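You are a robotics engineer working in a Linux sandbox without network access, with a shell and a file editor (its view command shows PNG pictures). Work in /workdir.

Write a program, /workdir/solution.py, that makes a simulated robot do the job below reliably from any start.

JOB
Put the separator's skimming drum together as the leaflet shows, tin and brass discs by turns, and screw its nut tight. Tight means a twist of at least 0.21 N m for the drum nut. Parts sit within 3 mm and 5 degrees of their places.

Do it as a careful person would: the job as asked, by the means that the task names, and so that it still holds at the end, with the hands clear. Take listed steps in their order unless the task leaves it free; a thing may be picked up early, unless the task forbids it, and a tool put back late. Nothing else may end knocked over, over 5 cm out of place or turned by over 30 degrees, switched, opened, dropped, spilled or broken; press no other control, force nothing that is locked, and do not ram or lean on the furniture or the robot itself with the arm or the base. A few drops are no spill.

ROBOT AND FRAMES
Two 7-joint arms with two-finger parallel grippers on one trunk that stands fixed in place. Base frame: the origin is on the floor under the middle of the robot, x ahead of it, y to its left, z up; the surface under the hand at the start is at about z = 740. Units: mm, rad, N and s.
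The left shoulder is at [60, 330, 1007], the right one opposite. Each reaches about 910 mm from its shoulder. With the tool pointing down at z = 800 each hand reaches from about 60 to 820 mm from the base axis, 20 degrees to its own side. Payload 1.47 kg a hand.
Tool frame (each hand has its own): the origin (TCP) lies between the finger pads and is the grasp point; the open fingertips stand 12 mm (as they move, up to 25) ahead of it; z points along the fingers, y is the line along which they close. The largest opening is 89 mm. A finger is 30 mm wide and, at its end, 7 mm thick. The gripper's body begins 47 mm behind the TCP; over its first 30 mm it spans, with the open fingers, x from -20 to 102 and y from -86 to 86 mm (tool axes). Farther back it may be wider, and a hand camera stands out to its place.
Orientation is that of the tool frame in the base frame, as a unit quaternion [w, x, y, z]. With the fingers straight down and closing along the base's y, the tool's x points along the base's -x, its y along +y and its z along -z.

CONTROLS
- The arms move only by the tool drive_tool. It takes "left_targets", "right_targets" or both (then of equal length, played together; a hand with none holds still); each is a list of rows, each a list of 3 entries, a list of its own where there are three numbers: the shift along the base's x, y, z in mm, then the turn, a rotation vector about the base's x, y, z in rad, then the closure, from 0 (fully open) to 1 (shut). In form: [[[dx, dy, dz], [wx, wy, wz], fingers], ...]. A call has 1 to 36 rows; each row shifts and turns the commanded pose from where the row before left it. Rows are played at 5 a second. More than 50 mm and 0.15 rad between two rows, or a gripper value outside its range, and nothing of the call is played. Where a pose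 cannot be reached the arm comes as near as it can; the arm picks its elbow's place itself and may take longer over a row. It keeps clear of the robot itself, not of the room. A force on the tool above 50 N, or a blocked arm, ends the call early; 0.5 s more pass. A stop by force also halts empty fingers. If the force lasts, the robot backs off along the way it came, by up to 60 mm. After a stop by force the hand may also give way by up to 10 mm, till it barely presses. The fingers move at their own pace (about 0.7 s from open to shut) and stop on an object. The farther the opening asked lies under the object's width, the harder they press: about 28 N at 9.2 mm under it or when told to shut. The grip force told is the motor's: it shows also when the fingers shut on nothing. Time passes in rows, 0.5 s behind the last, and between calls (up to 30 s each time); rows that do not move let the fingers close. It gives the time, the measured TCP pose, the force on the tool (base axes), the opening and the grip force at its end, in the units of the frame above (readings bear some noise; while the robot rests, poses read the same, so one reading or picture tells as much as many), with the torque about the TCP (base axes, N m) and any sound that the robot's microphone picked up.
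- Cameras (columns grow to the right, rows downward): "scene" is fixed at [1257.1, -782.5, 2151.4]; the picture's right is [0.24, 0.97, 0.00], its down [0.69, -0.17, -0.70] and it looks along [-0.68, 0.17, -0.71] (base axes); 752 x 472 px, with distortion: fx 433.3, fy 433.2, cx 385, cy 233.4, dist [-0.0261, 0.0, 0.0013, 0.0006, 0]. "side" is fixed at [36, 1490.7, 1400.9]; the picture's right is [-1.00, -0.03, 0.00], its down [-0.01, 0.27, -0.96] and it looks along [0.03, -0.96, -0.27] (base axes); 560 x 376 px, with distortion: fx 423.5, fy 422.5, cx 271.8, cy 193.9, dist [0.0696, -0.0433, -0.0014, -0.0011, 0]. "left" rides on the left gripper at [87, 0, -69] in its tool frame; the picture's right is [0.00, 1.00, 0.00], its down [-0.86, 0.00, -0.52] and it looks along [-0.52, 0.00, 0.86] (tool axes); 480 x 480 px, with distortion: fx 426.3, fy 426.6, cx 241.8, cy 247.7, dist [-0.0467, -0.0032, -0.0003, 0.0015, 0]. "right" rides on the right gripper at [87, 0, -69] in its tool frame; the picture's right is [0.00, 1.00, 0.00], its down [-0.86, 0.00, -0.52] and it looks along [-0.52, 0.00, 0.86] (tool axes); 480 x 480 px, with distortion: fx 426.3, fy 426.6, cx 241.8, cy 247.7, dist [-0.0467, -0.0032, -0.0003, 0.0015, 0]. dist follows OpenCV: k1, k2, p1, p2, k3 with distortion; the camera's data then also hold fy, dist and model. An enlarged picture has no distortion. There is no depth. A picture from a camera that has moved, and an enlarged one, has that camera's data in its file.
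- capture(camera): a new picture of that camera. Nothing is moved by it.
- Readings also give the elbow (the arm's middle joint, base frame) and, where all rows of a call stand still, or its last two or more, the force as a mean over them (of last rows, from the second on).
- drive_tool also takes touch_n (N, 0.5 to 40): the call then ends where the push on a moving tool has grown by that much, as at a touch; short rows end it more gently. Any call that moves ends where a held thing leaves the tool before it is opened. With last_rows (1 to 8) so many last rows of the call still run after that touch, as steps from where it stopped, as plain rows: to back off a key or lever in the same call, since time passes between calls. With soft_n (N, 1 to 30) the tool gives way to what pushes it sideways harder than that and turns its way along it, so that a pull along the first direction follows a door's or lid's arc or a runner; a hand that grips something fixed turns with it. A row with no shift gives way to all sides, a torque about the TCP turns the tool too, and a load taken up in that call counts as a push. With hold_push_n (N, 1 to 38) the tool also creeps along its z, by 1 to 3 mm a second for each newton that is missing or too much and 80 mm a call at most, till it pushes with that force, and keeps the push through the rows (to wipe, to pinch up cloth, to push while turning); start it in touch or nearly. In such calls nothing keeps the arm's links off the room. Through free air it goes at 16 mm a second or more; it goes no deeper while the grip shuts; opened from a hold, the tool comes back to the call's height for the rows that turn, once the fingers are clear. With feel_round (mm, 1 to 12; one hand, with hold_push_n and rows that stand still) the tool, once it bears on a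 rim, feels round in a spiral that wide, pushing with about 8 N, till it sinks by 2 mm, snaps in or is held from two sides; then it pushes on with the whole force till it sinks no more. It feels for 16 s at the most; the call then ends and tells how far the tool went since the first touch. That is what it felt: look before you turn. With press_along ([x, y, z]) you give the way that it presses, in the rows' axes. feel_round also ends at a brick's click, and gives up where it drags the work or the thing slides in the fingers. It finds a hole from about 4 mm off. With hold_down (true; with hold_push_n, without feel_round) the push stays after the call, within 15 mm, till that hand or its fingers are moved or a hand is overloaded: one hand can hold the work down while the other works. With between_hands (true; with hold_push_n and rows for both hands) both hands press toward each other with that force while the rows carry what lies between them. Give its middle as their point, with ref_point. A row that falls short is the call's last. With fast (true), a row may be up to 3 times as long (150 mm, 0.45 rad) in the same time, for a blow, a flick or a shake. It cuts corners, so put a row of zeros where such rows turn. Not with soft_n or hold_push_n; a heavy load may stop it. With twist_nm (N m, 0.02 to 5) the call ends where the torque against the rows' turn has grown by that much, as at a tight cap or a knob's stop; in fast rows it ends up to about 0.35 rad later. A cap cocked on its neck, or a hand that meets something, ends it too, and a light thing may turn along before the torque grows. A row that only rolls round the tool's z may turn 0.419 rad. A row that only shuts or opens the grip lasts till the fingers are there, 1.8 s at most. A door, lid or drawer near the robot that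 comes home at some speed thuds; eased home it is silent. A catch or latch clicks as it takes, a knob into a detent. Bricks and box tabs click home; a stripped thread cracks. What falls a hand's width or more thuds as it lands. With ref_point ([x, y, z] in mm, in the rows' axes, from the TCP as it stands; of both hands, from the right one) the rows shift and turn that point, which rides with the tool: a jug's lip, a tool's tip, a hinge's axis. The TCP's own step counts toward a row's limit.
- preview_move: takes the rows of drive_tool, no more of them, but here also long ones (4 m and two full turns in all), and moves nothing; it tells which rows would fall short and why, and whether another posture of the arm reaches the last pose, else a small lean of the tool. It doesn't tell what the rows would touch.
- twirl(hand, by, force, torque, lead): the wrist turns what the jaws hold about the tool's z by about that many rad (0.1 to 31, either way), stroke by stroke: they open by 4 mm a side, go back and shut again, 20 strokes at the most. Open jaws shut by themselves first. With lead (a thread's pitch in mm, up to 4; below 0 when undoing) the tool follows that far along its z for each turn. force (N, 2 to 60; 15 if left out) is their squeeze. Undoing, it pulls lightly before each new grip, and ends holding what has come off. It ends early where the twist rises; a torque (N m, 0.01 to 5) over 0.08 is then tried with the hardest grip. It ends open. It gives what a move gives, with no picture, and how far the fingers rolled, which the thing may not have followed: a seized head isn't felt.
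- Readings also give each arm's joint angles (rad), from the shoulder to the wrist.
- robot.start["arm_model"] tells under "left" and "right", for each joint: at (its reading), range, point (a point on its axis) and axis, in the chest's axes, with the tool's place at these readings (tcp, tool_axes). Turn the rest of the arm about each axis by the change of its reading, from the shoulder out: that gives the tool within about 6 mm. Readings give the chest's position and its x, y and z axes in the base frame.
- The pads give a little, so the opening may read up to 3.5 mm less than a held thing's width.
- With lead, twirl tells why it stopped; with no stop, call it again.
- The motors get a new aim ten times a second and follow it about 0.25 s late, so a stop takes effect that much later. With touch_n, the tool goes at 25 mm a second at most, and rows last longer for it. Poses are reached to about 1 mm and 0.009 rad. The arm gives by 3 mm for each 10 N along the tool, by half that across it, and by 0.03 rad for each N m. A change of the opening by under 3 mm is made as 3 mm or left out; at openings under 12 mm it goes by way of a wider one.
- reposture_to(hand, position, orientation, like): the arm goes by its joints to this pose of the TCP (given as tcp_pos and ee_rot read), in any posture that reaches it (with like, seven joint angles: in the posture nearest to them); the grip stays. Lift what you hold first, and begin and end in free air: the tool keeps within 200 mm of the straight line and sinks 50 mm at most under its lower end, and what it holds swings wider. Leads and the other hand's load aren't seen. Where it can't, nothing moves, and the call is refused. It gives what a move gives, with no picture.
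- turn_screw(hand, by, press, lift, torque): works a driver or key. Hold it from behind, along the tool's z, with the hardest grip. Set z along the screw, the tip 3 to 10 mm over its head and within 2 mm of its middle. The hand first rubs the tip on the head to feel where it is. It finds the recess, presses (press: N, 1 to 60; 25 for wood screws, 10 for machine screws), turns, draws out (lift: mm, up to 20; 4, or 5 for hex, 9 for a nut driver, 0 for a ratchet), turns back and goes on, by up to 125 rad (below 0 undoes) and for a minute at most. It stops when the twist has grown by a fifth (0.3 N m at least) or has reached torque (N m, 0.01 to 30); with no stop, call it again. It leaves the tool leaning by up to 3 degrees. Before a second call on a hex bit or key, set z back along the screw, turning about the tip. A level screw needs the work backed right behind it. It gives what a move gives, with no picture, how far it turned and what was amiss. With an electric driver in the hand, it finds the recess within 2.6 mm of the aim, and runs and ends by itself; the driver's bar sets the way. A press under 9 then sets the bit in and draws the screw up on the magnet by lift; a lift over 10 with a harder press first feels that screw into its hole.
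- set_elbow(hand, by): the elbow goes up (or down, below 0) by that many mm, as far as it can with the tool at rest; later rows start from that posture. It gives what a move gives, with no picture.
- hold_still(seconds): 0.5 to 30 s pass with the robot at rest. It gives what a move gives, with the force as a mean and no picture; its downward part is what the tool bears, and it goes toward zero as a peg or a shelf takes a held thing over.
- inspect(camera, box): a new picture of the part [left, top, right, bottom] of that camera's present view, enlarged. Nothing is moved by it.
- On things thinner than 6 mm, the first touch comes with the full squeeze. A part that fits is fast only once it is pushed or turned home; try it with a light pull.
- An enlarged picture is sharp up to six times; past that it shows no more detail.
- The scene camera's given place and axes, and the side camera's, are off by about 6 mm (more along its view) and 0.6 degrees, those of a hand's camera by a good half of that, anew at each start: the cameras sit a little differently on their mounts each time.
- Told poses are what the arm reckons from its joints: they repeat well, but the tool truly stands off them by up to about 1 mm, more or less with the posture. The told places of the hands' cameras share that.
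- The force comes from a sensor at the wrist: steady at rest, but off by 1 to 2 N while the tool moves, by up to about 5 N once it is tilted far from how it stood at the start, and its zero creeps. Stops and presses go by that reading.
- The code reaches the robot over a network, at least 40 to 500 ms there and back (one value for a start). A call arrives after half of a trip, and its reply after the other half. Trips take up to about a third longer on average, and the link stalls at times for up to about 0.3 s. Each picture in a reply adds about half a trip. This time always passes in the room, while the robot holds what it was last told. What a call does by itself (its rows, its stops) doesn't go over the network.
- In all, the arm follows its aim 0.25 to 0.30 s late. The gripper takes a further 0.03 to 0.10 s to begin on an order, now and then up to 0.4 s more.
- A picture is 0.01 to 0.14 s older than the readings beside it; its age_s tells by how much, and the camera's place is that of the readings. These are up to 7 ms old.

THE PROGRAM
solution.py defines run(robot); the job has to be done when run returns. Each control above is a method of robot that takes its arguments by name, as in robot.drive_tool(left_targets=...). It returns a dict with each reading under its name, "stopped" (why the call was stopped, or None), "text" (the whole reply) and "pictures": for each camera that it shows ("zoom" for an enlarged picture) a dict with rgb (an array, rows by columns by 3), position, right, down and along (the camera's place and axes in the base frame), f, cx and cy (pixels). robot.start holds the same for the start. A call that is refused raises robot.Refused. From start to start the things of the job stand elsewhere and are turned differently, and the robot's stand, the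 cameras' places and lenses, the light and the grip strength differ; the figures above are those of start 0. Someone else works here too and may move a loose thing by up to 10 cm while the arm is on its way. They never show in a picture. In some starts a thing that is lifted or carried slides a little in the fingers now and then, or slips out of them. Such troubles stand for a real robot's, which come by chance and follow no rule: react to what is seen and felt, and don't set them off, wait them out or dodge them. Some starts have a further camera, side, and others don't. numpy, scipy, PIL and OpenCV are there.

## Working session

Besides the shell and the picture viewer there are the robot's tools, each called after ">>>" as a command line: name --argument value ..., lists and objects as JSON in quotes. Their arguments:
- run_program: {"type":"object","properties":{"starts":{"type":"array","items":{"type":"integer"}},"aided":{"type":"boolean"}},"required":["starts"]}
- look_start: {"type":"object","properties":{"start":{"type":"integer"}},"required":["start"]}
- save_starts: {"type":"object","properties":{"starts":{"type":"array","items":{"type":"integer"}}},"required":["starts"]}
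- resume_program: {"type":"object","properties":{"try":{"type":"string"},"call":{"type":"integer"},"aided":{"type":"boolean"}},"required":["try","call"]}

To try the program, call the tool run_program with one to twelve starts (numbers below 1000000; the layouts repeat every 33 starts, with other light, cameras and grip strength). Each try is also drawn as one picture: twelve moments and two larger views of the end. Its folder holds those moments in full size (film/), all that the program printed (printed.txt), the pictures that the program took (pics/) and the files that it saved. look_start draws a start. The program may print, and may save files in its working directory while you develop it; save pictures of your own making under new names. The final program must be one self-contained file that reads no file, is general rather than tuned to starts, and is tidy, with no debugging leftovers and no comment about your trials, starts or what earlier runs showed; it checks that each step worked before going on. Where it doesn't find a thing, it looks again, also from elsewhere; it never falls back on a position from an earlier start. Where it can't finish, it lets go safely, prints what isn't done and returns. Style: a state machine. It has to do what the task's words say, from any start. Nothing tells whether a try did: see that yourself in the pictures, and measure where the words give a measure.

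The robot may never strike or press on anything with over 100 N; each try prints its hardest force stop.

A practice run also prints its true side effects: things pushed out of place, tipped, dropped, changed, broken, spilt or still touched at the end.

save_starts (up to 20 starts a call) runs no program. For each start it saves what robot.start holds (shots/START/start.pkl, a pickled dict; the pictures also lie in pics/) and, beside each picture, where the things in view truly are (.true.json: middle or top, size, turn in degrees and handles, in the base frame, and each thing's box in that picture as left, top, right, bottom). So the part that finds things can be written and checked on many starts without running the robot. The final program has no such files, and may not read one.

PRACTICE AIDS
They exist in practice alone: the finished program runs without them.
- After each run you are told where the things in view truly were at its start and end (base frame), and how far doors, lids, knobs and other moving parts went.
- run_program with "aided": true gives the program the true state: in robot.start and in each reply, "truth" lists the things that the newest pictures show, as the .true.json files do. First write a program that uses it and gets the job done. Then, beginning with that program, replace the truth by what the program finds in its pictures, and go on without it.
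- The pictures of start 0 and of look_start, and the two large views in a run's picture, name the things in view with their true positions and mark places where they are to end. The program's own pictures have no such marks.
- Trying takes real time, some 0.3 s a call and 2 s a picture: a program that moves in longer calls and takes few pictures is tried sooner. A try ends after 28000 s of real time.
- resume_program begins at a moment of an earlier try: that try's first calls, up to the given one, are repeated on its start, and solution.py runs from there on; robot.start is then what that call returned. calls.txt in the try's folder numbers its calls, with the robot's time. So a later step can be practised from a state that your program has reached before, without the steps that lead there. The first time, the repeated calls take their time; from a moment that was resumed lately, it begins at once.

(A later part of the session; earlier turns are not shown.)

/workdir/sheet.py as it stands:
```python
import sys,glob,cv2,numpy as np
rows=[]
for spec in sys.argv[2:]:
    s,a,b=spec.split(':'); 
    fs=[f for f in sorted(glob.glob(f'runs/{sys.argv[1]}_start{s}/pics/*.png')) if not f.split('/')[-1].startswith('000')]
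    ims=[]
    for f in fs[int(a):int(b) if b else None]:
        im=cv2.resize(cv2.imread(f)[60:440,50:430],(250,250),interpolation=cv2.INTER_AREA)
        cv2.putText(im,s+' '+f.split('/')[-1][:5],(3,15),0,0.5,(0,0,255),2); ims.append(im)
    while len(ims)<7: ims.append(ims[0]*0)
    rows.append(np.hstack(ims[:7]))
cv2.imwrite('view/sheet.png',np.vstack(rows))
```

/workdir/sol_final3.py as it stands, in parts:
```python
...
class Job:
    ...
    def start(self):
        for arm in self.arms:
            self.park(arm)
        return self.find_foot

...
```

View /workdir/view/sheet.png

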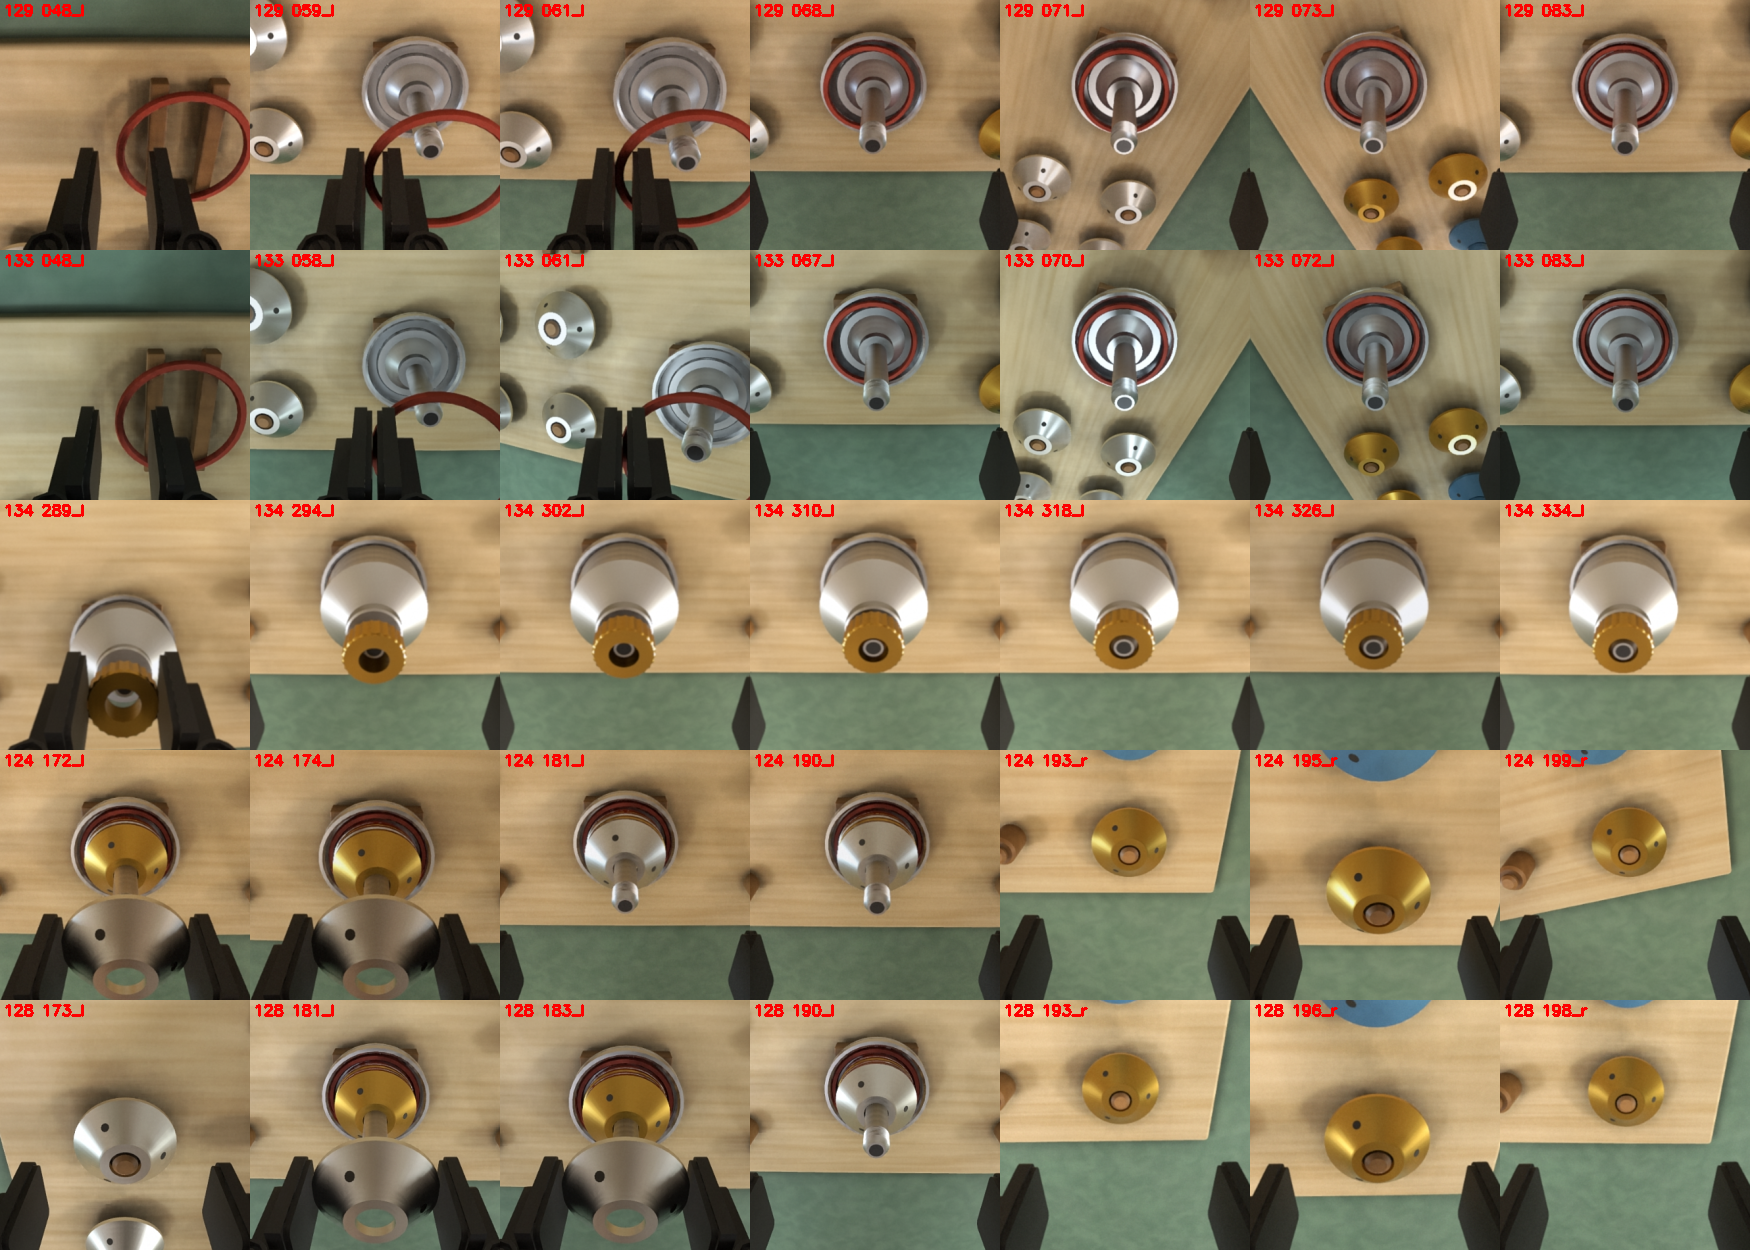

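```bash
cd /workdir && python3 - <<'E'
import glob
for d in sorted(glob.glob('runs/053_start*')):
    L=[l.split() for l in open(d+'/calls.txt') if l[0].isdigit()]
    s=[];n=0
    for l in L:
        if l[3]=='capture': s.append(str(n)); n=0
        elif l[3]=='twirl': s.append(f'{n}T'); n=0
        else: n+=1
    print(d[-3:],' '.join(s[11:]))
E
python3 sheet.py 053 125:11:18 126:11:18 124:-13:-6 132:-13:-6 133:-13:-6 135:-13:-6
```

```text
124 2 1 7 1 4 1 1 6 1 5 2 1 6 1 5 2 1 6 1 5 2 1 6 1 6 2 1 6 1 5 7 2 1 2 1 6 1 5 2 1 6 1 5 2 1 6 1 5 1 1 6 1 5 2 1 2 1 7 1 5 2T 3 2T 3 2T 3
125 2 1 1 1 7 1 4 1 1 6 1 5 2 1 6 1 5 2 1 6 1 7 7 2 1 6 1 6 2 1 6 1 6 2 1 6 1 5 2 1 6 1 6 2 1 6 1 6 1 1 6 1 5 2 1 7 1 4 2T 3 2T 3 2T 3
126 2 1 1 1 7 1 4 1 1 6 1 6 2 1 6 1 5 2 1 6 1 5 2 1 6 1 5 2 1 6 1 5 2 1 6 1 6 2 1 6 1 5 2 1 6 1 5 1 1 6 1 5 1 1 7 1 4 2T 3 2T 3 2T 3
127 2 1 1 1 7 1 5 1 1 6 1 5 2 1 6 1 5 2 1 6 1 6 2 1 6 1 5 2 1 6 1 8 2 1 6 1 5 2 1 6 1 6 2 1 6 1 5 1 1 6 1 6 1 1 7 1 4 2T 3 2T 3 2T 3
128 2 1 7 1 4 1 1 6 1 5 2 1 6 1 5 2 1 6 1 5 2 1 6 1 5 7 2 1 6 1 5 2 1 1 1 6 1 6 2 1 6 1 5 2 1 6 1 5 1 1 6 1 6 2 1 7 1 5 2T 3 2T 3 2T 3 2T 3
129 2 1 7 1 5 1 1 7 1 1 6 1 5 2 1 6 1 6 2 1 6 1 5 2 1 6 1 5 2 1 6 1 5 2 1 6 1 5 2 1 6 1 5 2 1 6 1 5 1 1 6 1 5 1 1 7 1 4 2T 3 2T 3 2T 3 2T 3
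130 2 1 2 1 7 1 4 1 1 6 1 5 2 1 6 1 5 2 1 6 1 5 2 1 6 1 5 2 1 6 1 5 2 1 6 1 5 2 1 6 1 5 2 1 6 1 6 1 1 6 1 5 2 1 7 1 4 2T 3 2T 3 2T 3
131 2 1 7 1 4 1 1 6 1 5 2 1 6 1 6 2 1 6 1 5 2 1 6 1 5 2 1 6 1 5 2 1 6 1 6 2 1 6 1 6 2 1 6 1 5 1 1 6 1 5 1 1 7 1 5 2T 3 2T 3 2T 3
132 2 1 1 1 7 1 4 1 1 6 1 5 2 1 6 1 5 2 1 6 1 5 2 1 6 1 5 2 1 6 1 5 2 1 6 1 5 2 1 6 1 5 2 1 6 1 5 1 1 6 1 5 1 1 1 1 7 1 5 2T 3 2T 3 2T 3
133 2 1 7 1 4 1 1 7 1 1 6 1 6 2 1 6 1 6 2 1 6 1 5 2 1 6 1 5 2 1 6 1 5 2 1 6 1 5 2 1 6 1 6 2 1 6 1 5 1 1 6 1 5 1 1 1 1 7 1 4 2T 3 2T 3 2T 3
134 2 1 1 1 7 1 5 1 1 6 1 5 2 1 6 1 5 2 1 6 1 6 2 1 6 1 5 2 1 6 1 5 2 1 6 1 5 2 1 6 1 5 2 1 6 1 5 1 1 6 1 5 2 1 7 1 4 2T 3 2T 3 2T 3 2T 3 2T 3
135 2 1 7 1 4 1 1 6 1 5 2 1 6 1 5 2 1 6 1 6 2 1 6 1 5 2 1 6 1 5 2 1 6 1 5 2 1 6 1 5 2 1 6 1 5 1 1 6 1 5 1 1 2 1 7 1 4 2T 3 2T 3 2T 3
```

View /workdir/view/sheet.png

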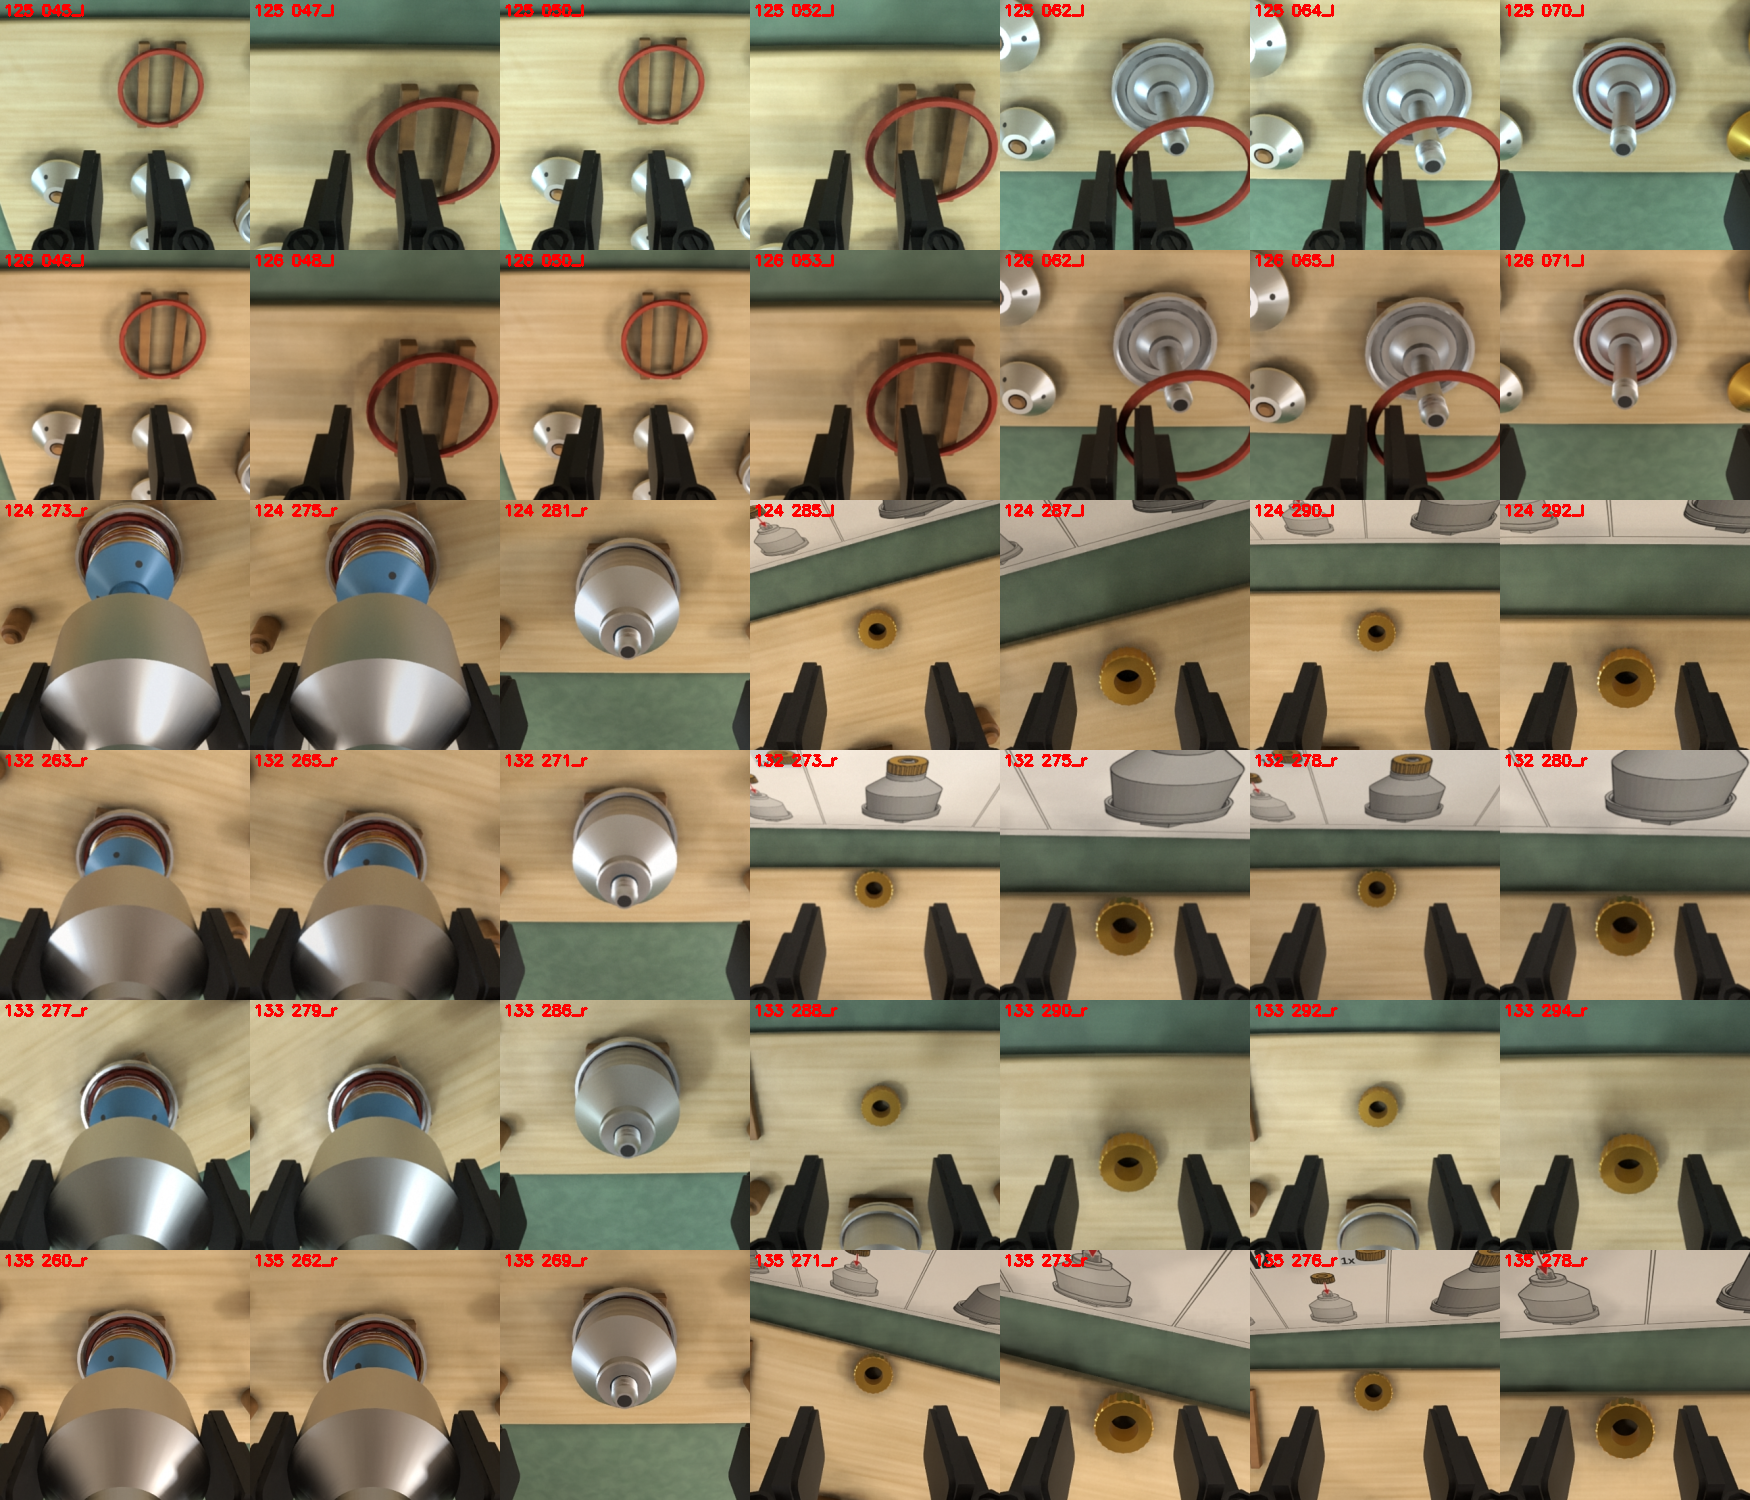

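```bash
cd /workdir && cat yawpics.py; cat yawhist.py; cat t_yaw.txt; python3 - <<'E'
import glob,cv2,numpy as np
fs=[f for f in sorted(glob.glob('runs/053_start132/pics/*.png')) if not f.split('/')[-1].startswith('000')]
idx=[17+5*i for i in range(10)]
rows=[]
for off in (-1,0):
  for half in (idx[:5],idx[5:]):
    ims=[]
    for i in half:
        f=fs[i+off]; im=cv2.resize(cv2.imread(f)[90:350,120:360],None,fx=1.4,fy=1.4,interpolation=cv2.INTER_CUBIC)
        cv2.putText(im,f.split('/')[-1][:5],(3,15),0,0.5,(0,0,255),2); ims.append(im)
    rows.append(np.hstack(ims))
cv2.imwrite('view/sheet.png',np.vstack([rows[2],rows[0],rows[3],rows[1]]))
E
```

```text
from dev import *
ims=[]
for a in sys.argv[1:]:
    run,y0=a.split(':'); y0=float(y0)
    fs=sorted(glob.glob(f'runs/{run}/pics/*_left.png')+glob.glob(f'runs/{run}/pics/*_right.png'))
    vs=[(f,loadpic(f)) for f in fs[-28:]]
    near=[(f,v) for f,v in vs if apart(v.p,np.array([600,y0,0]))<8]
    print(run,[(os.path.basename(f)[:-4],v.p.round().tolist()[2]) for f,v in near])
    for f,v in near[:8]:
        ims.append(draw(v,[],box=(np.array([600,y0,835.]),48),txt=run[-3:]+' '+os.path.basename(f)[:-4],size=230))
mont(ims,8)
import pickle,glob,sys,numpy as np
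n=0; first=[]
for d in sorted(sum((glob.glob(f'runs/{r}_start*') for r in sys.argv[1:]),[])):
    try: log=pickle.load(open(d+'/log.pkl','rb'))
    except Exception: continue
    last={}; ev=[]; full=False
    for e in log:
        if not e.get('truth') or e.get('step') is None: continue
        foot=[t for t in e['truth'] if t['name']=='drum foot']
        for t in e['truth']:
            if 'disc' in t['name'] and abs(t['centre'][0]-600)<4 and t['centre'][2]<821 and t['centre'][2]>783 and (not foot or abs(t['centre'][1]-foot[0]['centre'][1])<4):
                k=int(round((t['centre'][2]-785.7)/3.95)); y=t['yaw']
                if k not in last:
                    err=(y+90+60)%120-60; first.append((k,err))
                    if abs(err)>4: ev.append(f'[d{k} placed {err:+.0f}]')
                elif abs((y-last[k]+180)%360-180)>4.5: ev.append(f"[d{k} {last[k]:.0f}->{y:.0f} @{e['tag']}{e['step']} t{e['t']:.0f}]")
                last[k]=y
    if 8 in last:
        n+=1
        if ev: print(d[5:],' '.join(ev))
print(n,'runs')
first=np.array(first)
for k in range(9):
    v=first[first[:,0]==k,1]
    if len(v): print(k,len(v),'mean %.1f sd %.1f max %.0f'%(v.mean(),v.std(),abs(v).max()),'n>4:',(abs(v)>4).sum())
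_r=_random.Random(round(float(robot.start['left_tcp_pos'][0])*10))
_bias={k:_r.choice((-1,1))*math.radians(_r.uniform(6,14)) for k in range(2,9)}
_fp=job.fitting_pose
def _fp2(*a,**k):
    d=job.dots; job.dots+=_bias.get(job.step,0); r=_fp(*a,**k); job.dots=d; return r
job.fitting_pose=_fp2
def screw():
    job.step+=1; return job.finish
job.screw=screw
del STEPS[9:]
_ch=job.choose
def choose():
    return job.finish if job.step==9 else _ch()
job.choose=choose
```

View /workdir/view/sheet.png

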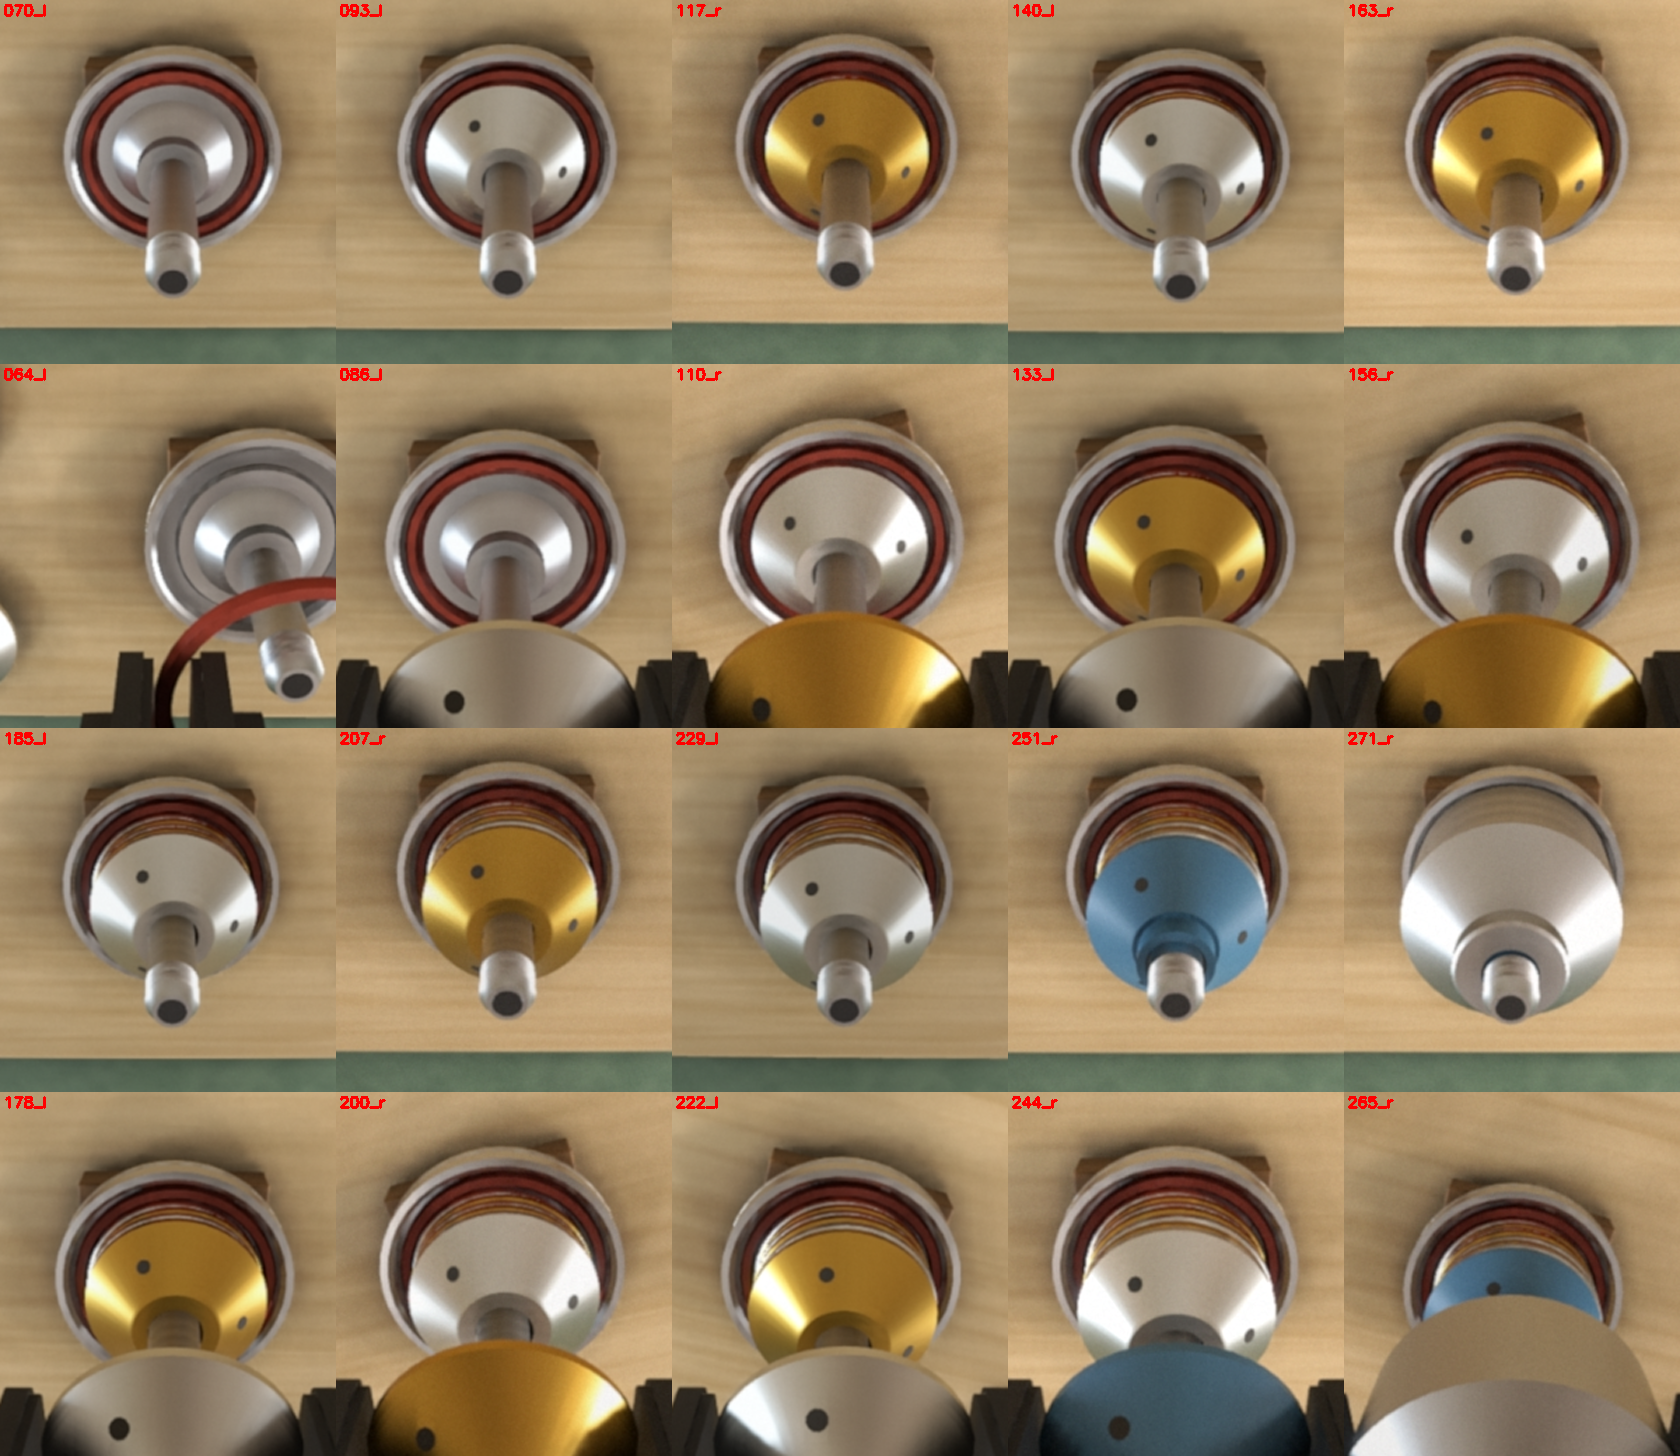

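```bash
cd /workdir && sed -n 225,266p runs/053_start132/calls.txt | tr '\n' ';'; cat > solution.py <<'E'
def run(robot):
    print(robot.start["text"][:1500])
    for cam in ("left", "right", "scene"):
        r = robot.capture(camera=cam)
        print(cam, [(t["name"], round(t["centre"][2]), t["yaw"]) for t in r.get("truth", []) if "centre" in t and abs(t["centre"][0] - 600) < 10])
E
```

```text
225 338.7 s drive_tool;226 338.8 s capture;227 340.2 s drive_tool;228 340.3 s capture;229 344.7 s drive_tool;230 346.7 s drive_tool;231 348.4 s drive_tool;232 349.8 s drive_tool;233 351.5 s drive_tool;234 351.6 s capture;235 354.3 s drive_tool;236 354.4 s capture;237 356.0 s drive_tool;238 356.1 s capture;239 357.7 s drive_tool;240 357.8 s capture;241 359.6 s drive_tool;242 359.7 s capture;243 360.7 s drive_tool;244 362.0 s drive_tool;245 364.5 s drive_tool;246 366.1 s drive_tool;247 367.3 s drive_tool;248 368.8 s drive_tool;249 371.0 s drive_tool;250 371.1 s capture;251 372.6 s drive_tool;252 372.7 s capture;253 373.9 s drive_tool;254 375.5 s drive_tool;255 377.0 s drive_tool;256 378.0 s drive_tool;257 379.6 s drive_tool;258 379.7 s capture;259 381.2 s drive_tool;260 382.7 s drive_tool;261 434.3 s twirl;262 435.4 s drive_tool;263 436.4 s drive_tool;264 439.6 s drive_tool;265 439.7 s capture;266 441.2 s drive_tool;
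```

>>> resume_program --try "053_start132" --call 258 --aided true

```text
start 132: the program ran to its end; ended at 380 s after 3 calls; force stops 0; side effects: none; picture: runs/054_start132/film.png
truly, at the start (base frame, mm): tin disc middle [555.0, 125.0, 775.0], turned -90.0 degrees; brass disc middle [555.0, -105.0, 775.0], turned -90.0 degrees; tin disc middle [555.0, 215.0, 775.0], turned -90.0 degrees; brass disc middle [555.0, -195.0, 775.0], turned -90.0 degrees; tin disc middle [640.0, 125.0, 775.0], turned -90.0 degrees; brass disc middle [640.0, -105.0, 775.0], turned -90.0 degrees; tin disc middle [640.0, 215.0, 775.0], turned -90.0 degrees; dividing disc middle [640.0, -195.0, 779.0], turned -90.0 degrees; drum hood middle [730.0, -110.0, 781.0], turned -90.0 degrees; drum foot middle [600.0, 10.0, 800.0], turned -90.0 degrees
truly, at the end (base frame, mm): drum hood middle [600.0, 10.0, 805.0], turned -86.0 degrees; drum nut middle [600.0, 10.0, 850.0], turned 152.0 degrees; drum foot middle [600.0, 10.0, 800.0], turned -89.0 degrees; drying board middle [640.0, 10.0, 763.0], turned -90.0 degrees; skimming drum leaflet middle [909.0, -21.0, 873.0], turned -91.0 degrees; wrapped apple cheese middle [530.0, 40.0, 556.0], turned -90.0 degrees; brown mailer left front ear middle [493.0, -153.0, 541.0], turned to -0.0 degrees (shut 90.0, open 0.0)
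truly, parts that move: brown mailer left front ear turns from 90 (shut) to 0 (open) degrees: -0 at the start, -0 to -0 on the way, -0 at the end; brown mailer back wall turns from 90 (shut) to 0 (open) degrees: 0 at the start, 0 to 0 on the way, 0 at the end; brown mailer front wall turns from 90 (shut) to 0 (open) degrees: 0 at the start, 0 to 0 on the way, 0 at the end; brown mailer right front ear turns from 90 (shut) to 0 (open) degrees: -0 at the start, -0 to -0 on the way, -0 at the end; brown mailer lid turns from 90 (shut) to 0 (open) degrees: 0 at the start, 0 to 0 on the way, 0 at the end; brown mailer tuck flap turns from 90 (shut) to 0 (open) degrees: 0 at the start, 0 to 0 on the way, 0 at the end
taken
left [('tin disc', 793, -83.0), ('brass disc', 797, -88.0), ('tin disc', 809, -92.0), ('brass disc', 805, -95.0), ('tin disc', 786, -77.0), ('brass disc', 789, -83.0), ('tin disc', 801, -94.0), ('dividing disc', 817, -91.0), ('drum hood', 805, -86.0), ('drum nut', 850, 152.0), ('drum foot', 800, -89.0)]
right [('tin disc', 793, -83.0), ('brass disc', 797, -88.0), ('tin disc', 809, -92.0), ('brass disc', 805, -95.0), ('tin disc', 786, -77.0), ('brass disc', 789, -83.0), ('tin disc', 801, -94.0), ('dividing disc', 817, -91.0), ('drum hood', 805, -86.0), ('drum nut', 850, 152.0), ('drum foot', 800, -89.0)]
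scene [('drum hood', 805, -86.0), ('drum nut', 850, 152.0), ('drum foot', 800, -89.0)]
```

```bash
cd /workdir && grep -n capture runs/053_start132/calls.txt | awk '{print $1,$2}' | sed -n '18p;23p;28p;33p;38p;43p;48p;53p;58p;63p' | tr '\n' ';'; cat > solution.py <<'E'
def run(robot):
    for k in range(4):
        r = robot.capture(camera="left")
        print(round(r.get("time_s", 0)), sorted((round(t["centre"][2]), t["yaw"]) for t in r.get("truth", []) if "centre" in t and abs(t["centre"][0] - 600) < 10))
        robot.hold_still(seconds=30)
E
```

```text
56:56 94.3;75:75 119.4;95:95 148.8;115:115 177.7;135:135 206.5;155:155 235.9;175:175 265.5;195:195 294.7;215:215 323.7;234:234 351.6;
```

>>> resume_program --try "053_start132" --call 135 --aided true

```text
start 132: the program ran to its end; ended at 330 s after 8 calls; force stops 0; side effects: none; picture: runs/055_start132/film.png
truly, at the start (base frame, mm): tin disc middle [555.0, 125.0, 775.0], turned -90.0 degrees; brass disc middle [555.0, -105.0, 775.0], turned -90.0 degrees; tin disc middle [555.0, 215.0, 775.0], turned -90.0 degrees; brass disc middle [555.0, -195.0, 775.0], turned -90.0 degrees; tin disc middle [640.0, 125.0, 775.0], turned -90.0 degrees; brass disc middle [640.0, -105.0, 775.0], turned -90.0 degrees; tin disc middle [640.0, 215.0, 775.0], turned -90.0 degrees; dividing disc middle [640.0, -195.0, 779.0], turned -90.0 degrees; drum hood middle [730.0, -110.0, 781.0], turned -90.0 degrees; drum foot middle [600.0, 10.0, 800.0], turned -90.0 degrees
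truly, at the end (base frame, mm): sealing ring middle [600.0, 9.0, 774.0], turned -95.0 degrees; tin disc middle [601.0, 9.0, 794.0], turned -90.0 degrees; brass disc middle [601.0, 9.0, 798.0], turned -92.0 degrees; tin disc middle [555.0, 215.0, 775.0], turned -90.0 degrees; brass disc middle [555.0, -195.0, 775.0], turned -90.0 degrees; tin disc middle [601.0, 10.0, 786.0], turned -89.0 degrees; brass disc middle [601.0, 9.0, 790.0], turned -93.0 degrees; tin disc middle [640.0, 215.0, 775.0], turned -90.0 degrees; dividing disc middle [640.0, -195.0, 779.0], turned -90.0 degrees; drum hood middle [730.0, -110.0, 781.0], turned -90.0 degrees; drum foot middle [601.0, 9.0, 800.0], turned -90.0 degrees; drying board middle [640.0, 10.0, 763.0], turned -90.0 degrees; skimming drum leaflet middle [909.0, -21.0, 873.0], turned -91.0 degrees; wrapped apple cheese middle [530.0, 40.0, 556.0], turned -90.0 degrees; brown mailer left front ear middle [493.0, -153.0, 541.0], turned to -0.0 degrees (shut 90.0, open 0.0)
truly, parts that move: brown mailer left front ear turns from 90 (shut) to 0 (open) degrees: -0 at the start, -0 to -0 on the way, -0 at the end; brown mailer back wall turns from 90 (shut) to 0 (open) degrees: 0 at the start, 0 to 0 on the way, 0 at the end; brown mailer front wall turns from 90 (shut) to 0 (open) degrees: 0 at the start, 0 to 0 on the way, 0 at the end
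0 [(774, -95.0), (786, -89.0), (790, -93.0), (794, -90.0), (798, -92.0), (800, -90.0)]
0 [(774, -95.0), (786, -89.0), (790, -93.0), (794, -90.0), (798, -92.0), (800, -90.0)]
0 [(774, -95.0), (786, -89.0), (790, -93.0), (794, -90.0), (798, -92.0), (800, -90.0)]
0 [(774, -95.0), (786, -89.0), (790, -93.0), (794, -90.0), (798, -92.0), (800, -90.0)]
```

```bash
cd /workdir && cat > solution.py <<'E'
def run(robot):
    print(robot.start["text"][:900])
    for cam in ("left", "right"):
        r = robot.capture(camera=cam)
        print(sorted((round(t["centre"][2]), t["yaw"]) for t in r.get("truth", []) if "centre" in t and abs(t["centre"][0] - 600) < 10))
E
```

```text
(no output)
```

>>> resume_program --try "053_start132" --call 228 --aided true

```text
start 132: the program ran to its end; ended at 341 s after 2 calls; force stops 0; side effects: drum hood is still touched; picture: runs/056_start132/film.png
truly, at the start (base frame, mm): tin disc middle [555.0, 125.0, 775.0], turned -90.0 degrees; brass disc middle [555.0, -105.0, 775.0], turned -90.0 degrees; tin disc middle [555.0, 215.0, 775.0], turned -90.0 degrees; brass disc middle [555.0, -195.0, 775.0], turned -90.0 degrees; tin disc middle [640.0, 125.0, 775.0], turned -90.0 degrees; brass disc middle [640.0, -105.0, 775.0], turned -90.0 degrees; tin disc middle [640.0, 215.0, 775.0], turned -90.0 degrees; dividing disc middle [640.0, -195.0, 779.0], turned -90.0 degrees; drum hood middle [730.0, -110.0, 781.0], turned -90.0 degrees; drum foot middle [600.0, 10.0, 800.0], turned -90.0 degrees
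truly, at the end (base frame, mm): sealing ring middle [600.0, 9.0, 774.0], turned -95.0 degrees; tin disc middle [601.0, 9.0, 793.0], turned -91.0 degrees; brass disc middle [601.0, 9.0, 797.0], turned -93.0 degrees; tin disc middle [601.0, 9.0, 809.0], turned -88.0 degrees; brass disc middle [600.0, 9.0, 805.0], turned -92.0 degrees; tin disc middle [601.0, 10.0, 786.0], turned -89.0 degrees; brass disc middle [601.0, 9.0, 789.0], turned -93.0 degrees; tin disc middle [601.0, 9.0, 801.0], turned -91.0 degrees; dividing disc middle [601.0, 10.0, 817.0], turned -90.0 degrees; drum hood middle [601.0, 9.0, 881.0], turned -90.0 degrees; drum foot middle [601.0, 10.0, 800.0], turned -90.0 degrees; drying board middle [640.0, 10.0, 763.0], turned -90.0 degrees; skimming drum leaflet middle [909.0, -21.0, 873.0], turned -91.0 degrees; wrapped apple cheese middle [530.0, 40.0, 556.0], turned -90.0 degrees; brown mailer left front ear middle [493.0, -153.0, 541.0], turned to -0.0 degrees (shut 90.0, open 0.0); brown mailer middle [585.0, -275.0, 541.0], turned -90.0 degrees
truly, parts that move: brown mailer left front ear turns from 90 (shut) to 0 (open) degrees: -0 at the start, -0 to -0 on the way, -0 at the end; brown mailer front wall turns from 90 (shut) to 0 (open) degrees: 0 at the start, 0 to 0 on the way, 0 at the end; brown mailer back wall turns from 90 (shut) to 0 (open) degrees: 0 at the start, 0 to 0 on the way, 0 at the end; brown mailer lid turns from 90 (shut) to 0 (open) degrees: 0 at the start, 0 to 0 on the way, 0 at the end; brown mailer tuck flap turns from 90 (shut) to 0 (open) degrees: 0 at the start, 0 to 0 on the way, 0 at the end
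taken
[(774, -95.0), (786, -89.0), (789, -93.0), (793, -91.0), (797, -93.0), (800, -90.0), (801, -91.0), (805, -92.0), (809, -88.0), (817, -90.0), (881, -90.0)]
[(774, -95.0), (786, -89.0), (789, -93.0), (793, -91.0), (797, -93.0), (800, -90.0), (801, -91.0), (805, -92.0), (809, -88.0), (817, -90.0), (881, -90.0)]
```

>>> resume_program --try "053_start132" --call 230 --aided true

```text
start 132: the program ran to its end; ended at 347 s after 2 calls; force stops 0; side effects: drum hood is still touched; picture: runs/057_start132/film.png
truly, at the start (base frame, mm): tin disc middle [555.0, 125.0, 775.0], turned -90.0 degrees; brass disc middle [555.0, -105.0, 775.0], turned -90.0 degrees; tin disc middle [555.0, 215.0, 775.0], turned -90.0 degrees; brass disc middle [555.0, -195.0, 775.0], turned -90.0 degrees; tin disc middle [640.0, 125.0, 775.0], turned -90.0 degrees; brass disc middle [640.0, -105.0, 775.0], turned -90.0 degrees; tin disc middle [640.0, 215.0, 775.0], turned -90.0 degrees; dividing disc middle [640.0, -195.0, 779.0], turned -90.0 degrees; drum hood middle [730.0, -110.0, 781.0], turned -90.0 degrees; drum foot middle [600.0, 10.0, 800.0], turned -90.0 degrees
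truly, at the end (base frame, mm): sealing ring middle [600.0, 10.0, 774.0], turned -72.0 degrees; tin disc middle [599.0, 9.0, 786.0], turned -77.0 degrees; brass disc middle [599.0, 10.0, 790.0], turned -84.0 degrees; drum hood middle [599.0, 8.0, 819.0], turned -90.0 degrees; drum foot middle [600.0, 10.0, 800.0], turned -89.0 degrees; drying board middle [640.0, 10.0, 763.0], turned -90.0 degrees; wrapped apple cheese middle [530.0, 40.0, 556.0], turned -90.0 degrees; skimming drum leaflet middle [909.0, -21.0, 873.0], turned -91.0 degrees; brown mailer left front ear middle [493.0, -153.0, 541.0], turned to -0.0 degrees (shut 90.0, open 0.0); brown mailer middle [585.0, -275.0, 541.0], turned -90.0 degrees; brown mailer back wall middle [678.0, -275.0, 541.0], turned to 0.0 degrees (shut 90.0, open 0.0); brown mailer front wall middle [492.0, -275.0, 541.0], turned to 0.0 degrees (shut 90.0, open 0.0); brown mailer lid middle [769.0, -275.0, 541.0], turned to 0.0 degrees (shut 90.0, open 0.0); folded blue t-shirt middle [573.0, -197.0, 433.0], turned -89.0 degrees; folded white t-shirt middle [584.0, -204.0, 412.0], turned -91.0 degrees
truly, parts that move: brown mailer left front ear turns from 90 (shut) to 0 (open) degrees: -0 at the start, -0 to -0 on the way, -0 at the end; brown mailer back wall turns from 90 (shut) to 0 (open) degrees: 0 at the start, 0 to 0 on the way, 0 at the end; brown mailer front wall turns from 90 (shut) to 0 (open) degrees: 0 at the start, 0 to 0 on the way, 0 at the end; brown mailer lid turns from 90 (shut) to 0 (open) degrees: 0 at the start, 0 to 0 on the way, 0 at the end
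time_s: 346.7
left_tcp_pos: [549.6, 399.6, 997.6]
left_ee_rot: [0.003, 1.0, -0.002, 0.0]
left_force: [-0.3, -0.2, 0.6]
left_mean force: [-0.09, -0.15, 0.39]
left_wrist_torque: [0.05, -0.04, 0.01]
left_opening: 88.8
left_grip_force: 0.1
left_joint angles: [-0.339, 0.066, 0.202, 1.876, -0.009, 1.201, -0.138]
left_elbow: [130.1, 343.8, 1295.9]
right_tcp_pos: [604.7, 10.4, 807.9]
right_ee_rot: [-0.002, 0.99, 0.13, 0.057]
right_force: [0.5, -0.4, -0.4]
right_mean force: [-0.61, -1.24, 1.88]
right_wrist_torque: [0.11, 0.02, 0.03]
right_opening: 64.3
right_grip_force: 18.0
right_joint angles: [0.482, 0.688, 0.11, 1.567, -0.159, 0.791, 0.408]
right_elbow: [258.0, -219.9, 1199.9]
right joints allow a turn about the tool's z of: [3.142, -3.84]
chest position: [-0.2, 0.0, 1007.0]
chest axes: [[1.0, 0.0, 0.0001], [0.0, 1.0, -0.0001], [-0.0001, 0.0001, 1.0]]
[(774, -72.0), (786, -77.0), (790, -84.0), (793, -84.0), (798, -88.0), (800, -89.0), (802, -94.0), (806, -95.0), (810, -92.0), (818, -91.0), (819, -90.0)]
[(774, -72.0), (786, -77.0), (790, -84.0), (800, -89.0), (818, -91.0), (819, -90.0)]
```

```bash
cd /workdir && cp sol_final3.py solution.py && ls runs | cut -c1-3 | uniq -c | tr '\n' ';' | tr -s ' '; echo; for r in $(ls runs | cut -c1-3 | uniq); do f=$(ls -d runs/${r}_start* | head -1); if [ -f $f/log.pkl ] && ! grep -q "_random" $f/solution.py; then echo -n "$r "; fi; done
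```

```text
 1 003; 1 004; 1 005; 1 006; 1 007; 1 008; 1 009; 1 010; 2 011; 1 012; 1 013; 1 014; 1 015; 1 016; 12 017; 1 018; 1 019; 1 020; 1 021; 1 022; 1 023; 1 024; 1 025; 1 026; 3 027; 12 028; 3 029; 2 030; 1 031; 4 032; 4 033; 6 034; 4 035; 12 036; 2 037; 1 038; 1 039; 1 040; 3 041; 4 042; 2 043; 3 044; 12 045; 1 046; 1 047; 4 048; 4 049; 4 050; 6 051; 6 052; 12 053; 1 054; 1 055; 1 056; 1 057;
020 021 022 024 025 026 027 
```

```bash
cd /workdir && python3 yawhist.py 017 027 028 029 032 033 034 035 041 042 043 044 048 049 050 2>&1 | cut -c1-330 | tail -50
```

```text
050_start208 [d6 -87->-81 @check9 t861] [d8 -86->-79 @check9 t861] [d8 -80->-90 @check8 t1024]
050_start209 [d6 -91->-96 @check9 t339] [d5 -91->-96 @check9 t339] [d8 -89->-97 @check9 t339] [d8 -97->-91 @check8 t404] [d8 -93->-110 @check9 t643] [d8 -110->-89 @check8 t682] [d8 -86->-95 @check9 t895] [d8 -91->-100 @check9 t966] [d8 -100->-92 @check8 t1003]
050_start210 [d8 -90->-84 @check9 t378] [d8 -84->-90 @check8 t423] [d8 -87->-82 @check9 t578] [d8 -82->-72 @check9 t642] [d8 -72->-91 @check8 t708] [d4 -83->-78 @check9 t746] [d5 -78->-83 @check9 t806] [d8 -90->-79 @check9 t806] [d8 -82->-89 @check8 t981] [d8 -88->-82 @check9 t1151]
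050_start211 [d2 -90->-85 @check9 t590]
4 runs
0 5 mean -0.4 sd 0.5 max 1 n>4: 0
1 5 mean -0.2 sd 0.7 max 1 n>4: 0
2 4 mean -1.0 sd 1.0 max 2 n>4: 0
3 4 mean 0.0 sd 0.7 max 1 n>4: 0
4 4 mean 0.0 sd 0.7 max 1 n>4: 0
5 4 mean -0.5 sd 0.5 max 1 n>4: 0
6 4 mean -0.5 sd 0.5 max 1 n>4: 0
8 4 mean 0.0 sd 0.7 max 1 n>4: 0
```

```bash
cd /workdir && cat > solution.py <<'E'
import numpy as np
def run(robot):
    g = 1 - (65 - 9.5) / 88.9
    def rows(d, n): return [[(np.array(d, float) / n).tolist(), [0, 0, 0], g]] * n
    def state():
        r = robot.capture(camera="right")
        T = sorted((t for t in r["truth"] if "centre" in t and abs(t["centre"][0] - 600) < 10), key=lambda t: t["centre"][2])
        return {t["name"][:5] + str(i): t for i, t in enumerate(T)}, T
    def show(tag):
        _, T = state()
        print(tag, [int(t["yaw"]) for t in T if "disc" in t["name"] or "ring" in t["name"]], [(t["centre"][:2], t["yaw"]) for t in T if "drum" in t["name"]])
    show("start")
    p0 = np.array(robot.start["right_tcp_pos"])
    for name, step, kw in (("slow", 0.7, dict(touch_n=10)), ("soft", 3, dict(soft_n=1.5)), ("as is", 4, dict(touch_n=10))):
        for off in ((0, 0), (1.8, 0), (-1.0, 0), (0, 1.8), (0, -1.5)):
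            r = robot.drive_tool(right_targets=rows([*off, 0], 1) + rows([0, 0, -50], 5) + rows([0, 0, 0], 1))
            r = robot.drive_tool(right_targets=rows([0, 0, -12], int(12 / step)) + rows([0, 0, 0], 2), **kw)
            f, low = r["right_force"], np.array(r["right_tcp_pos"])
            r = robot.drive_tool(right_targets=rows([0, 0, 14], 10))
            robot.drive_tool(right_targets=rows(p0 - r["right_tcp_pos"], 4) + rows([0, 0, 0], 2))
            show(f"{name} {off} {(low - p0).round(1)} f={f}")
E
```

```text
(no output)
```

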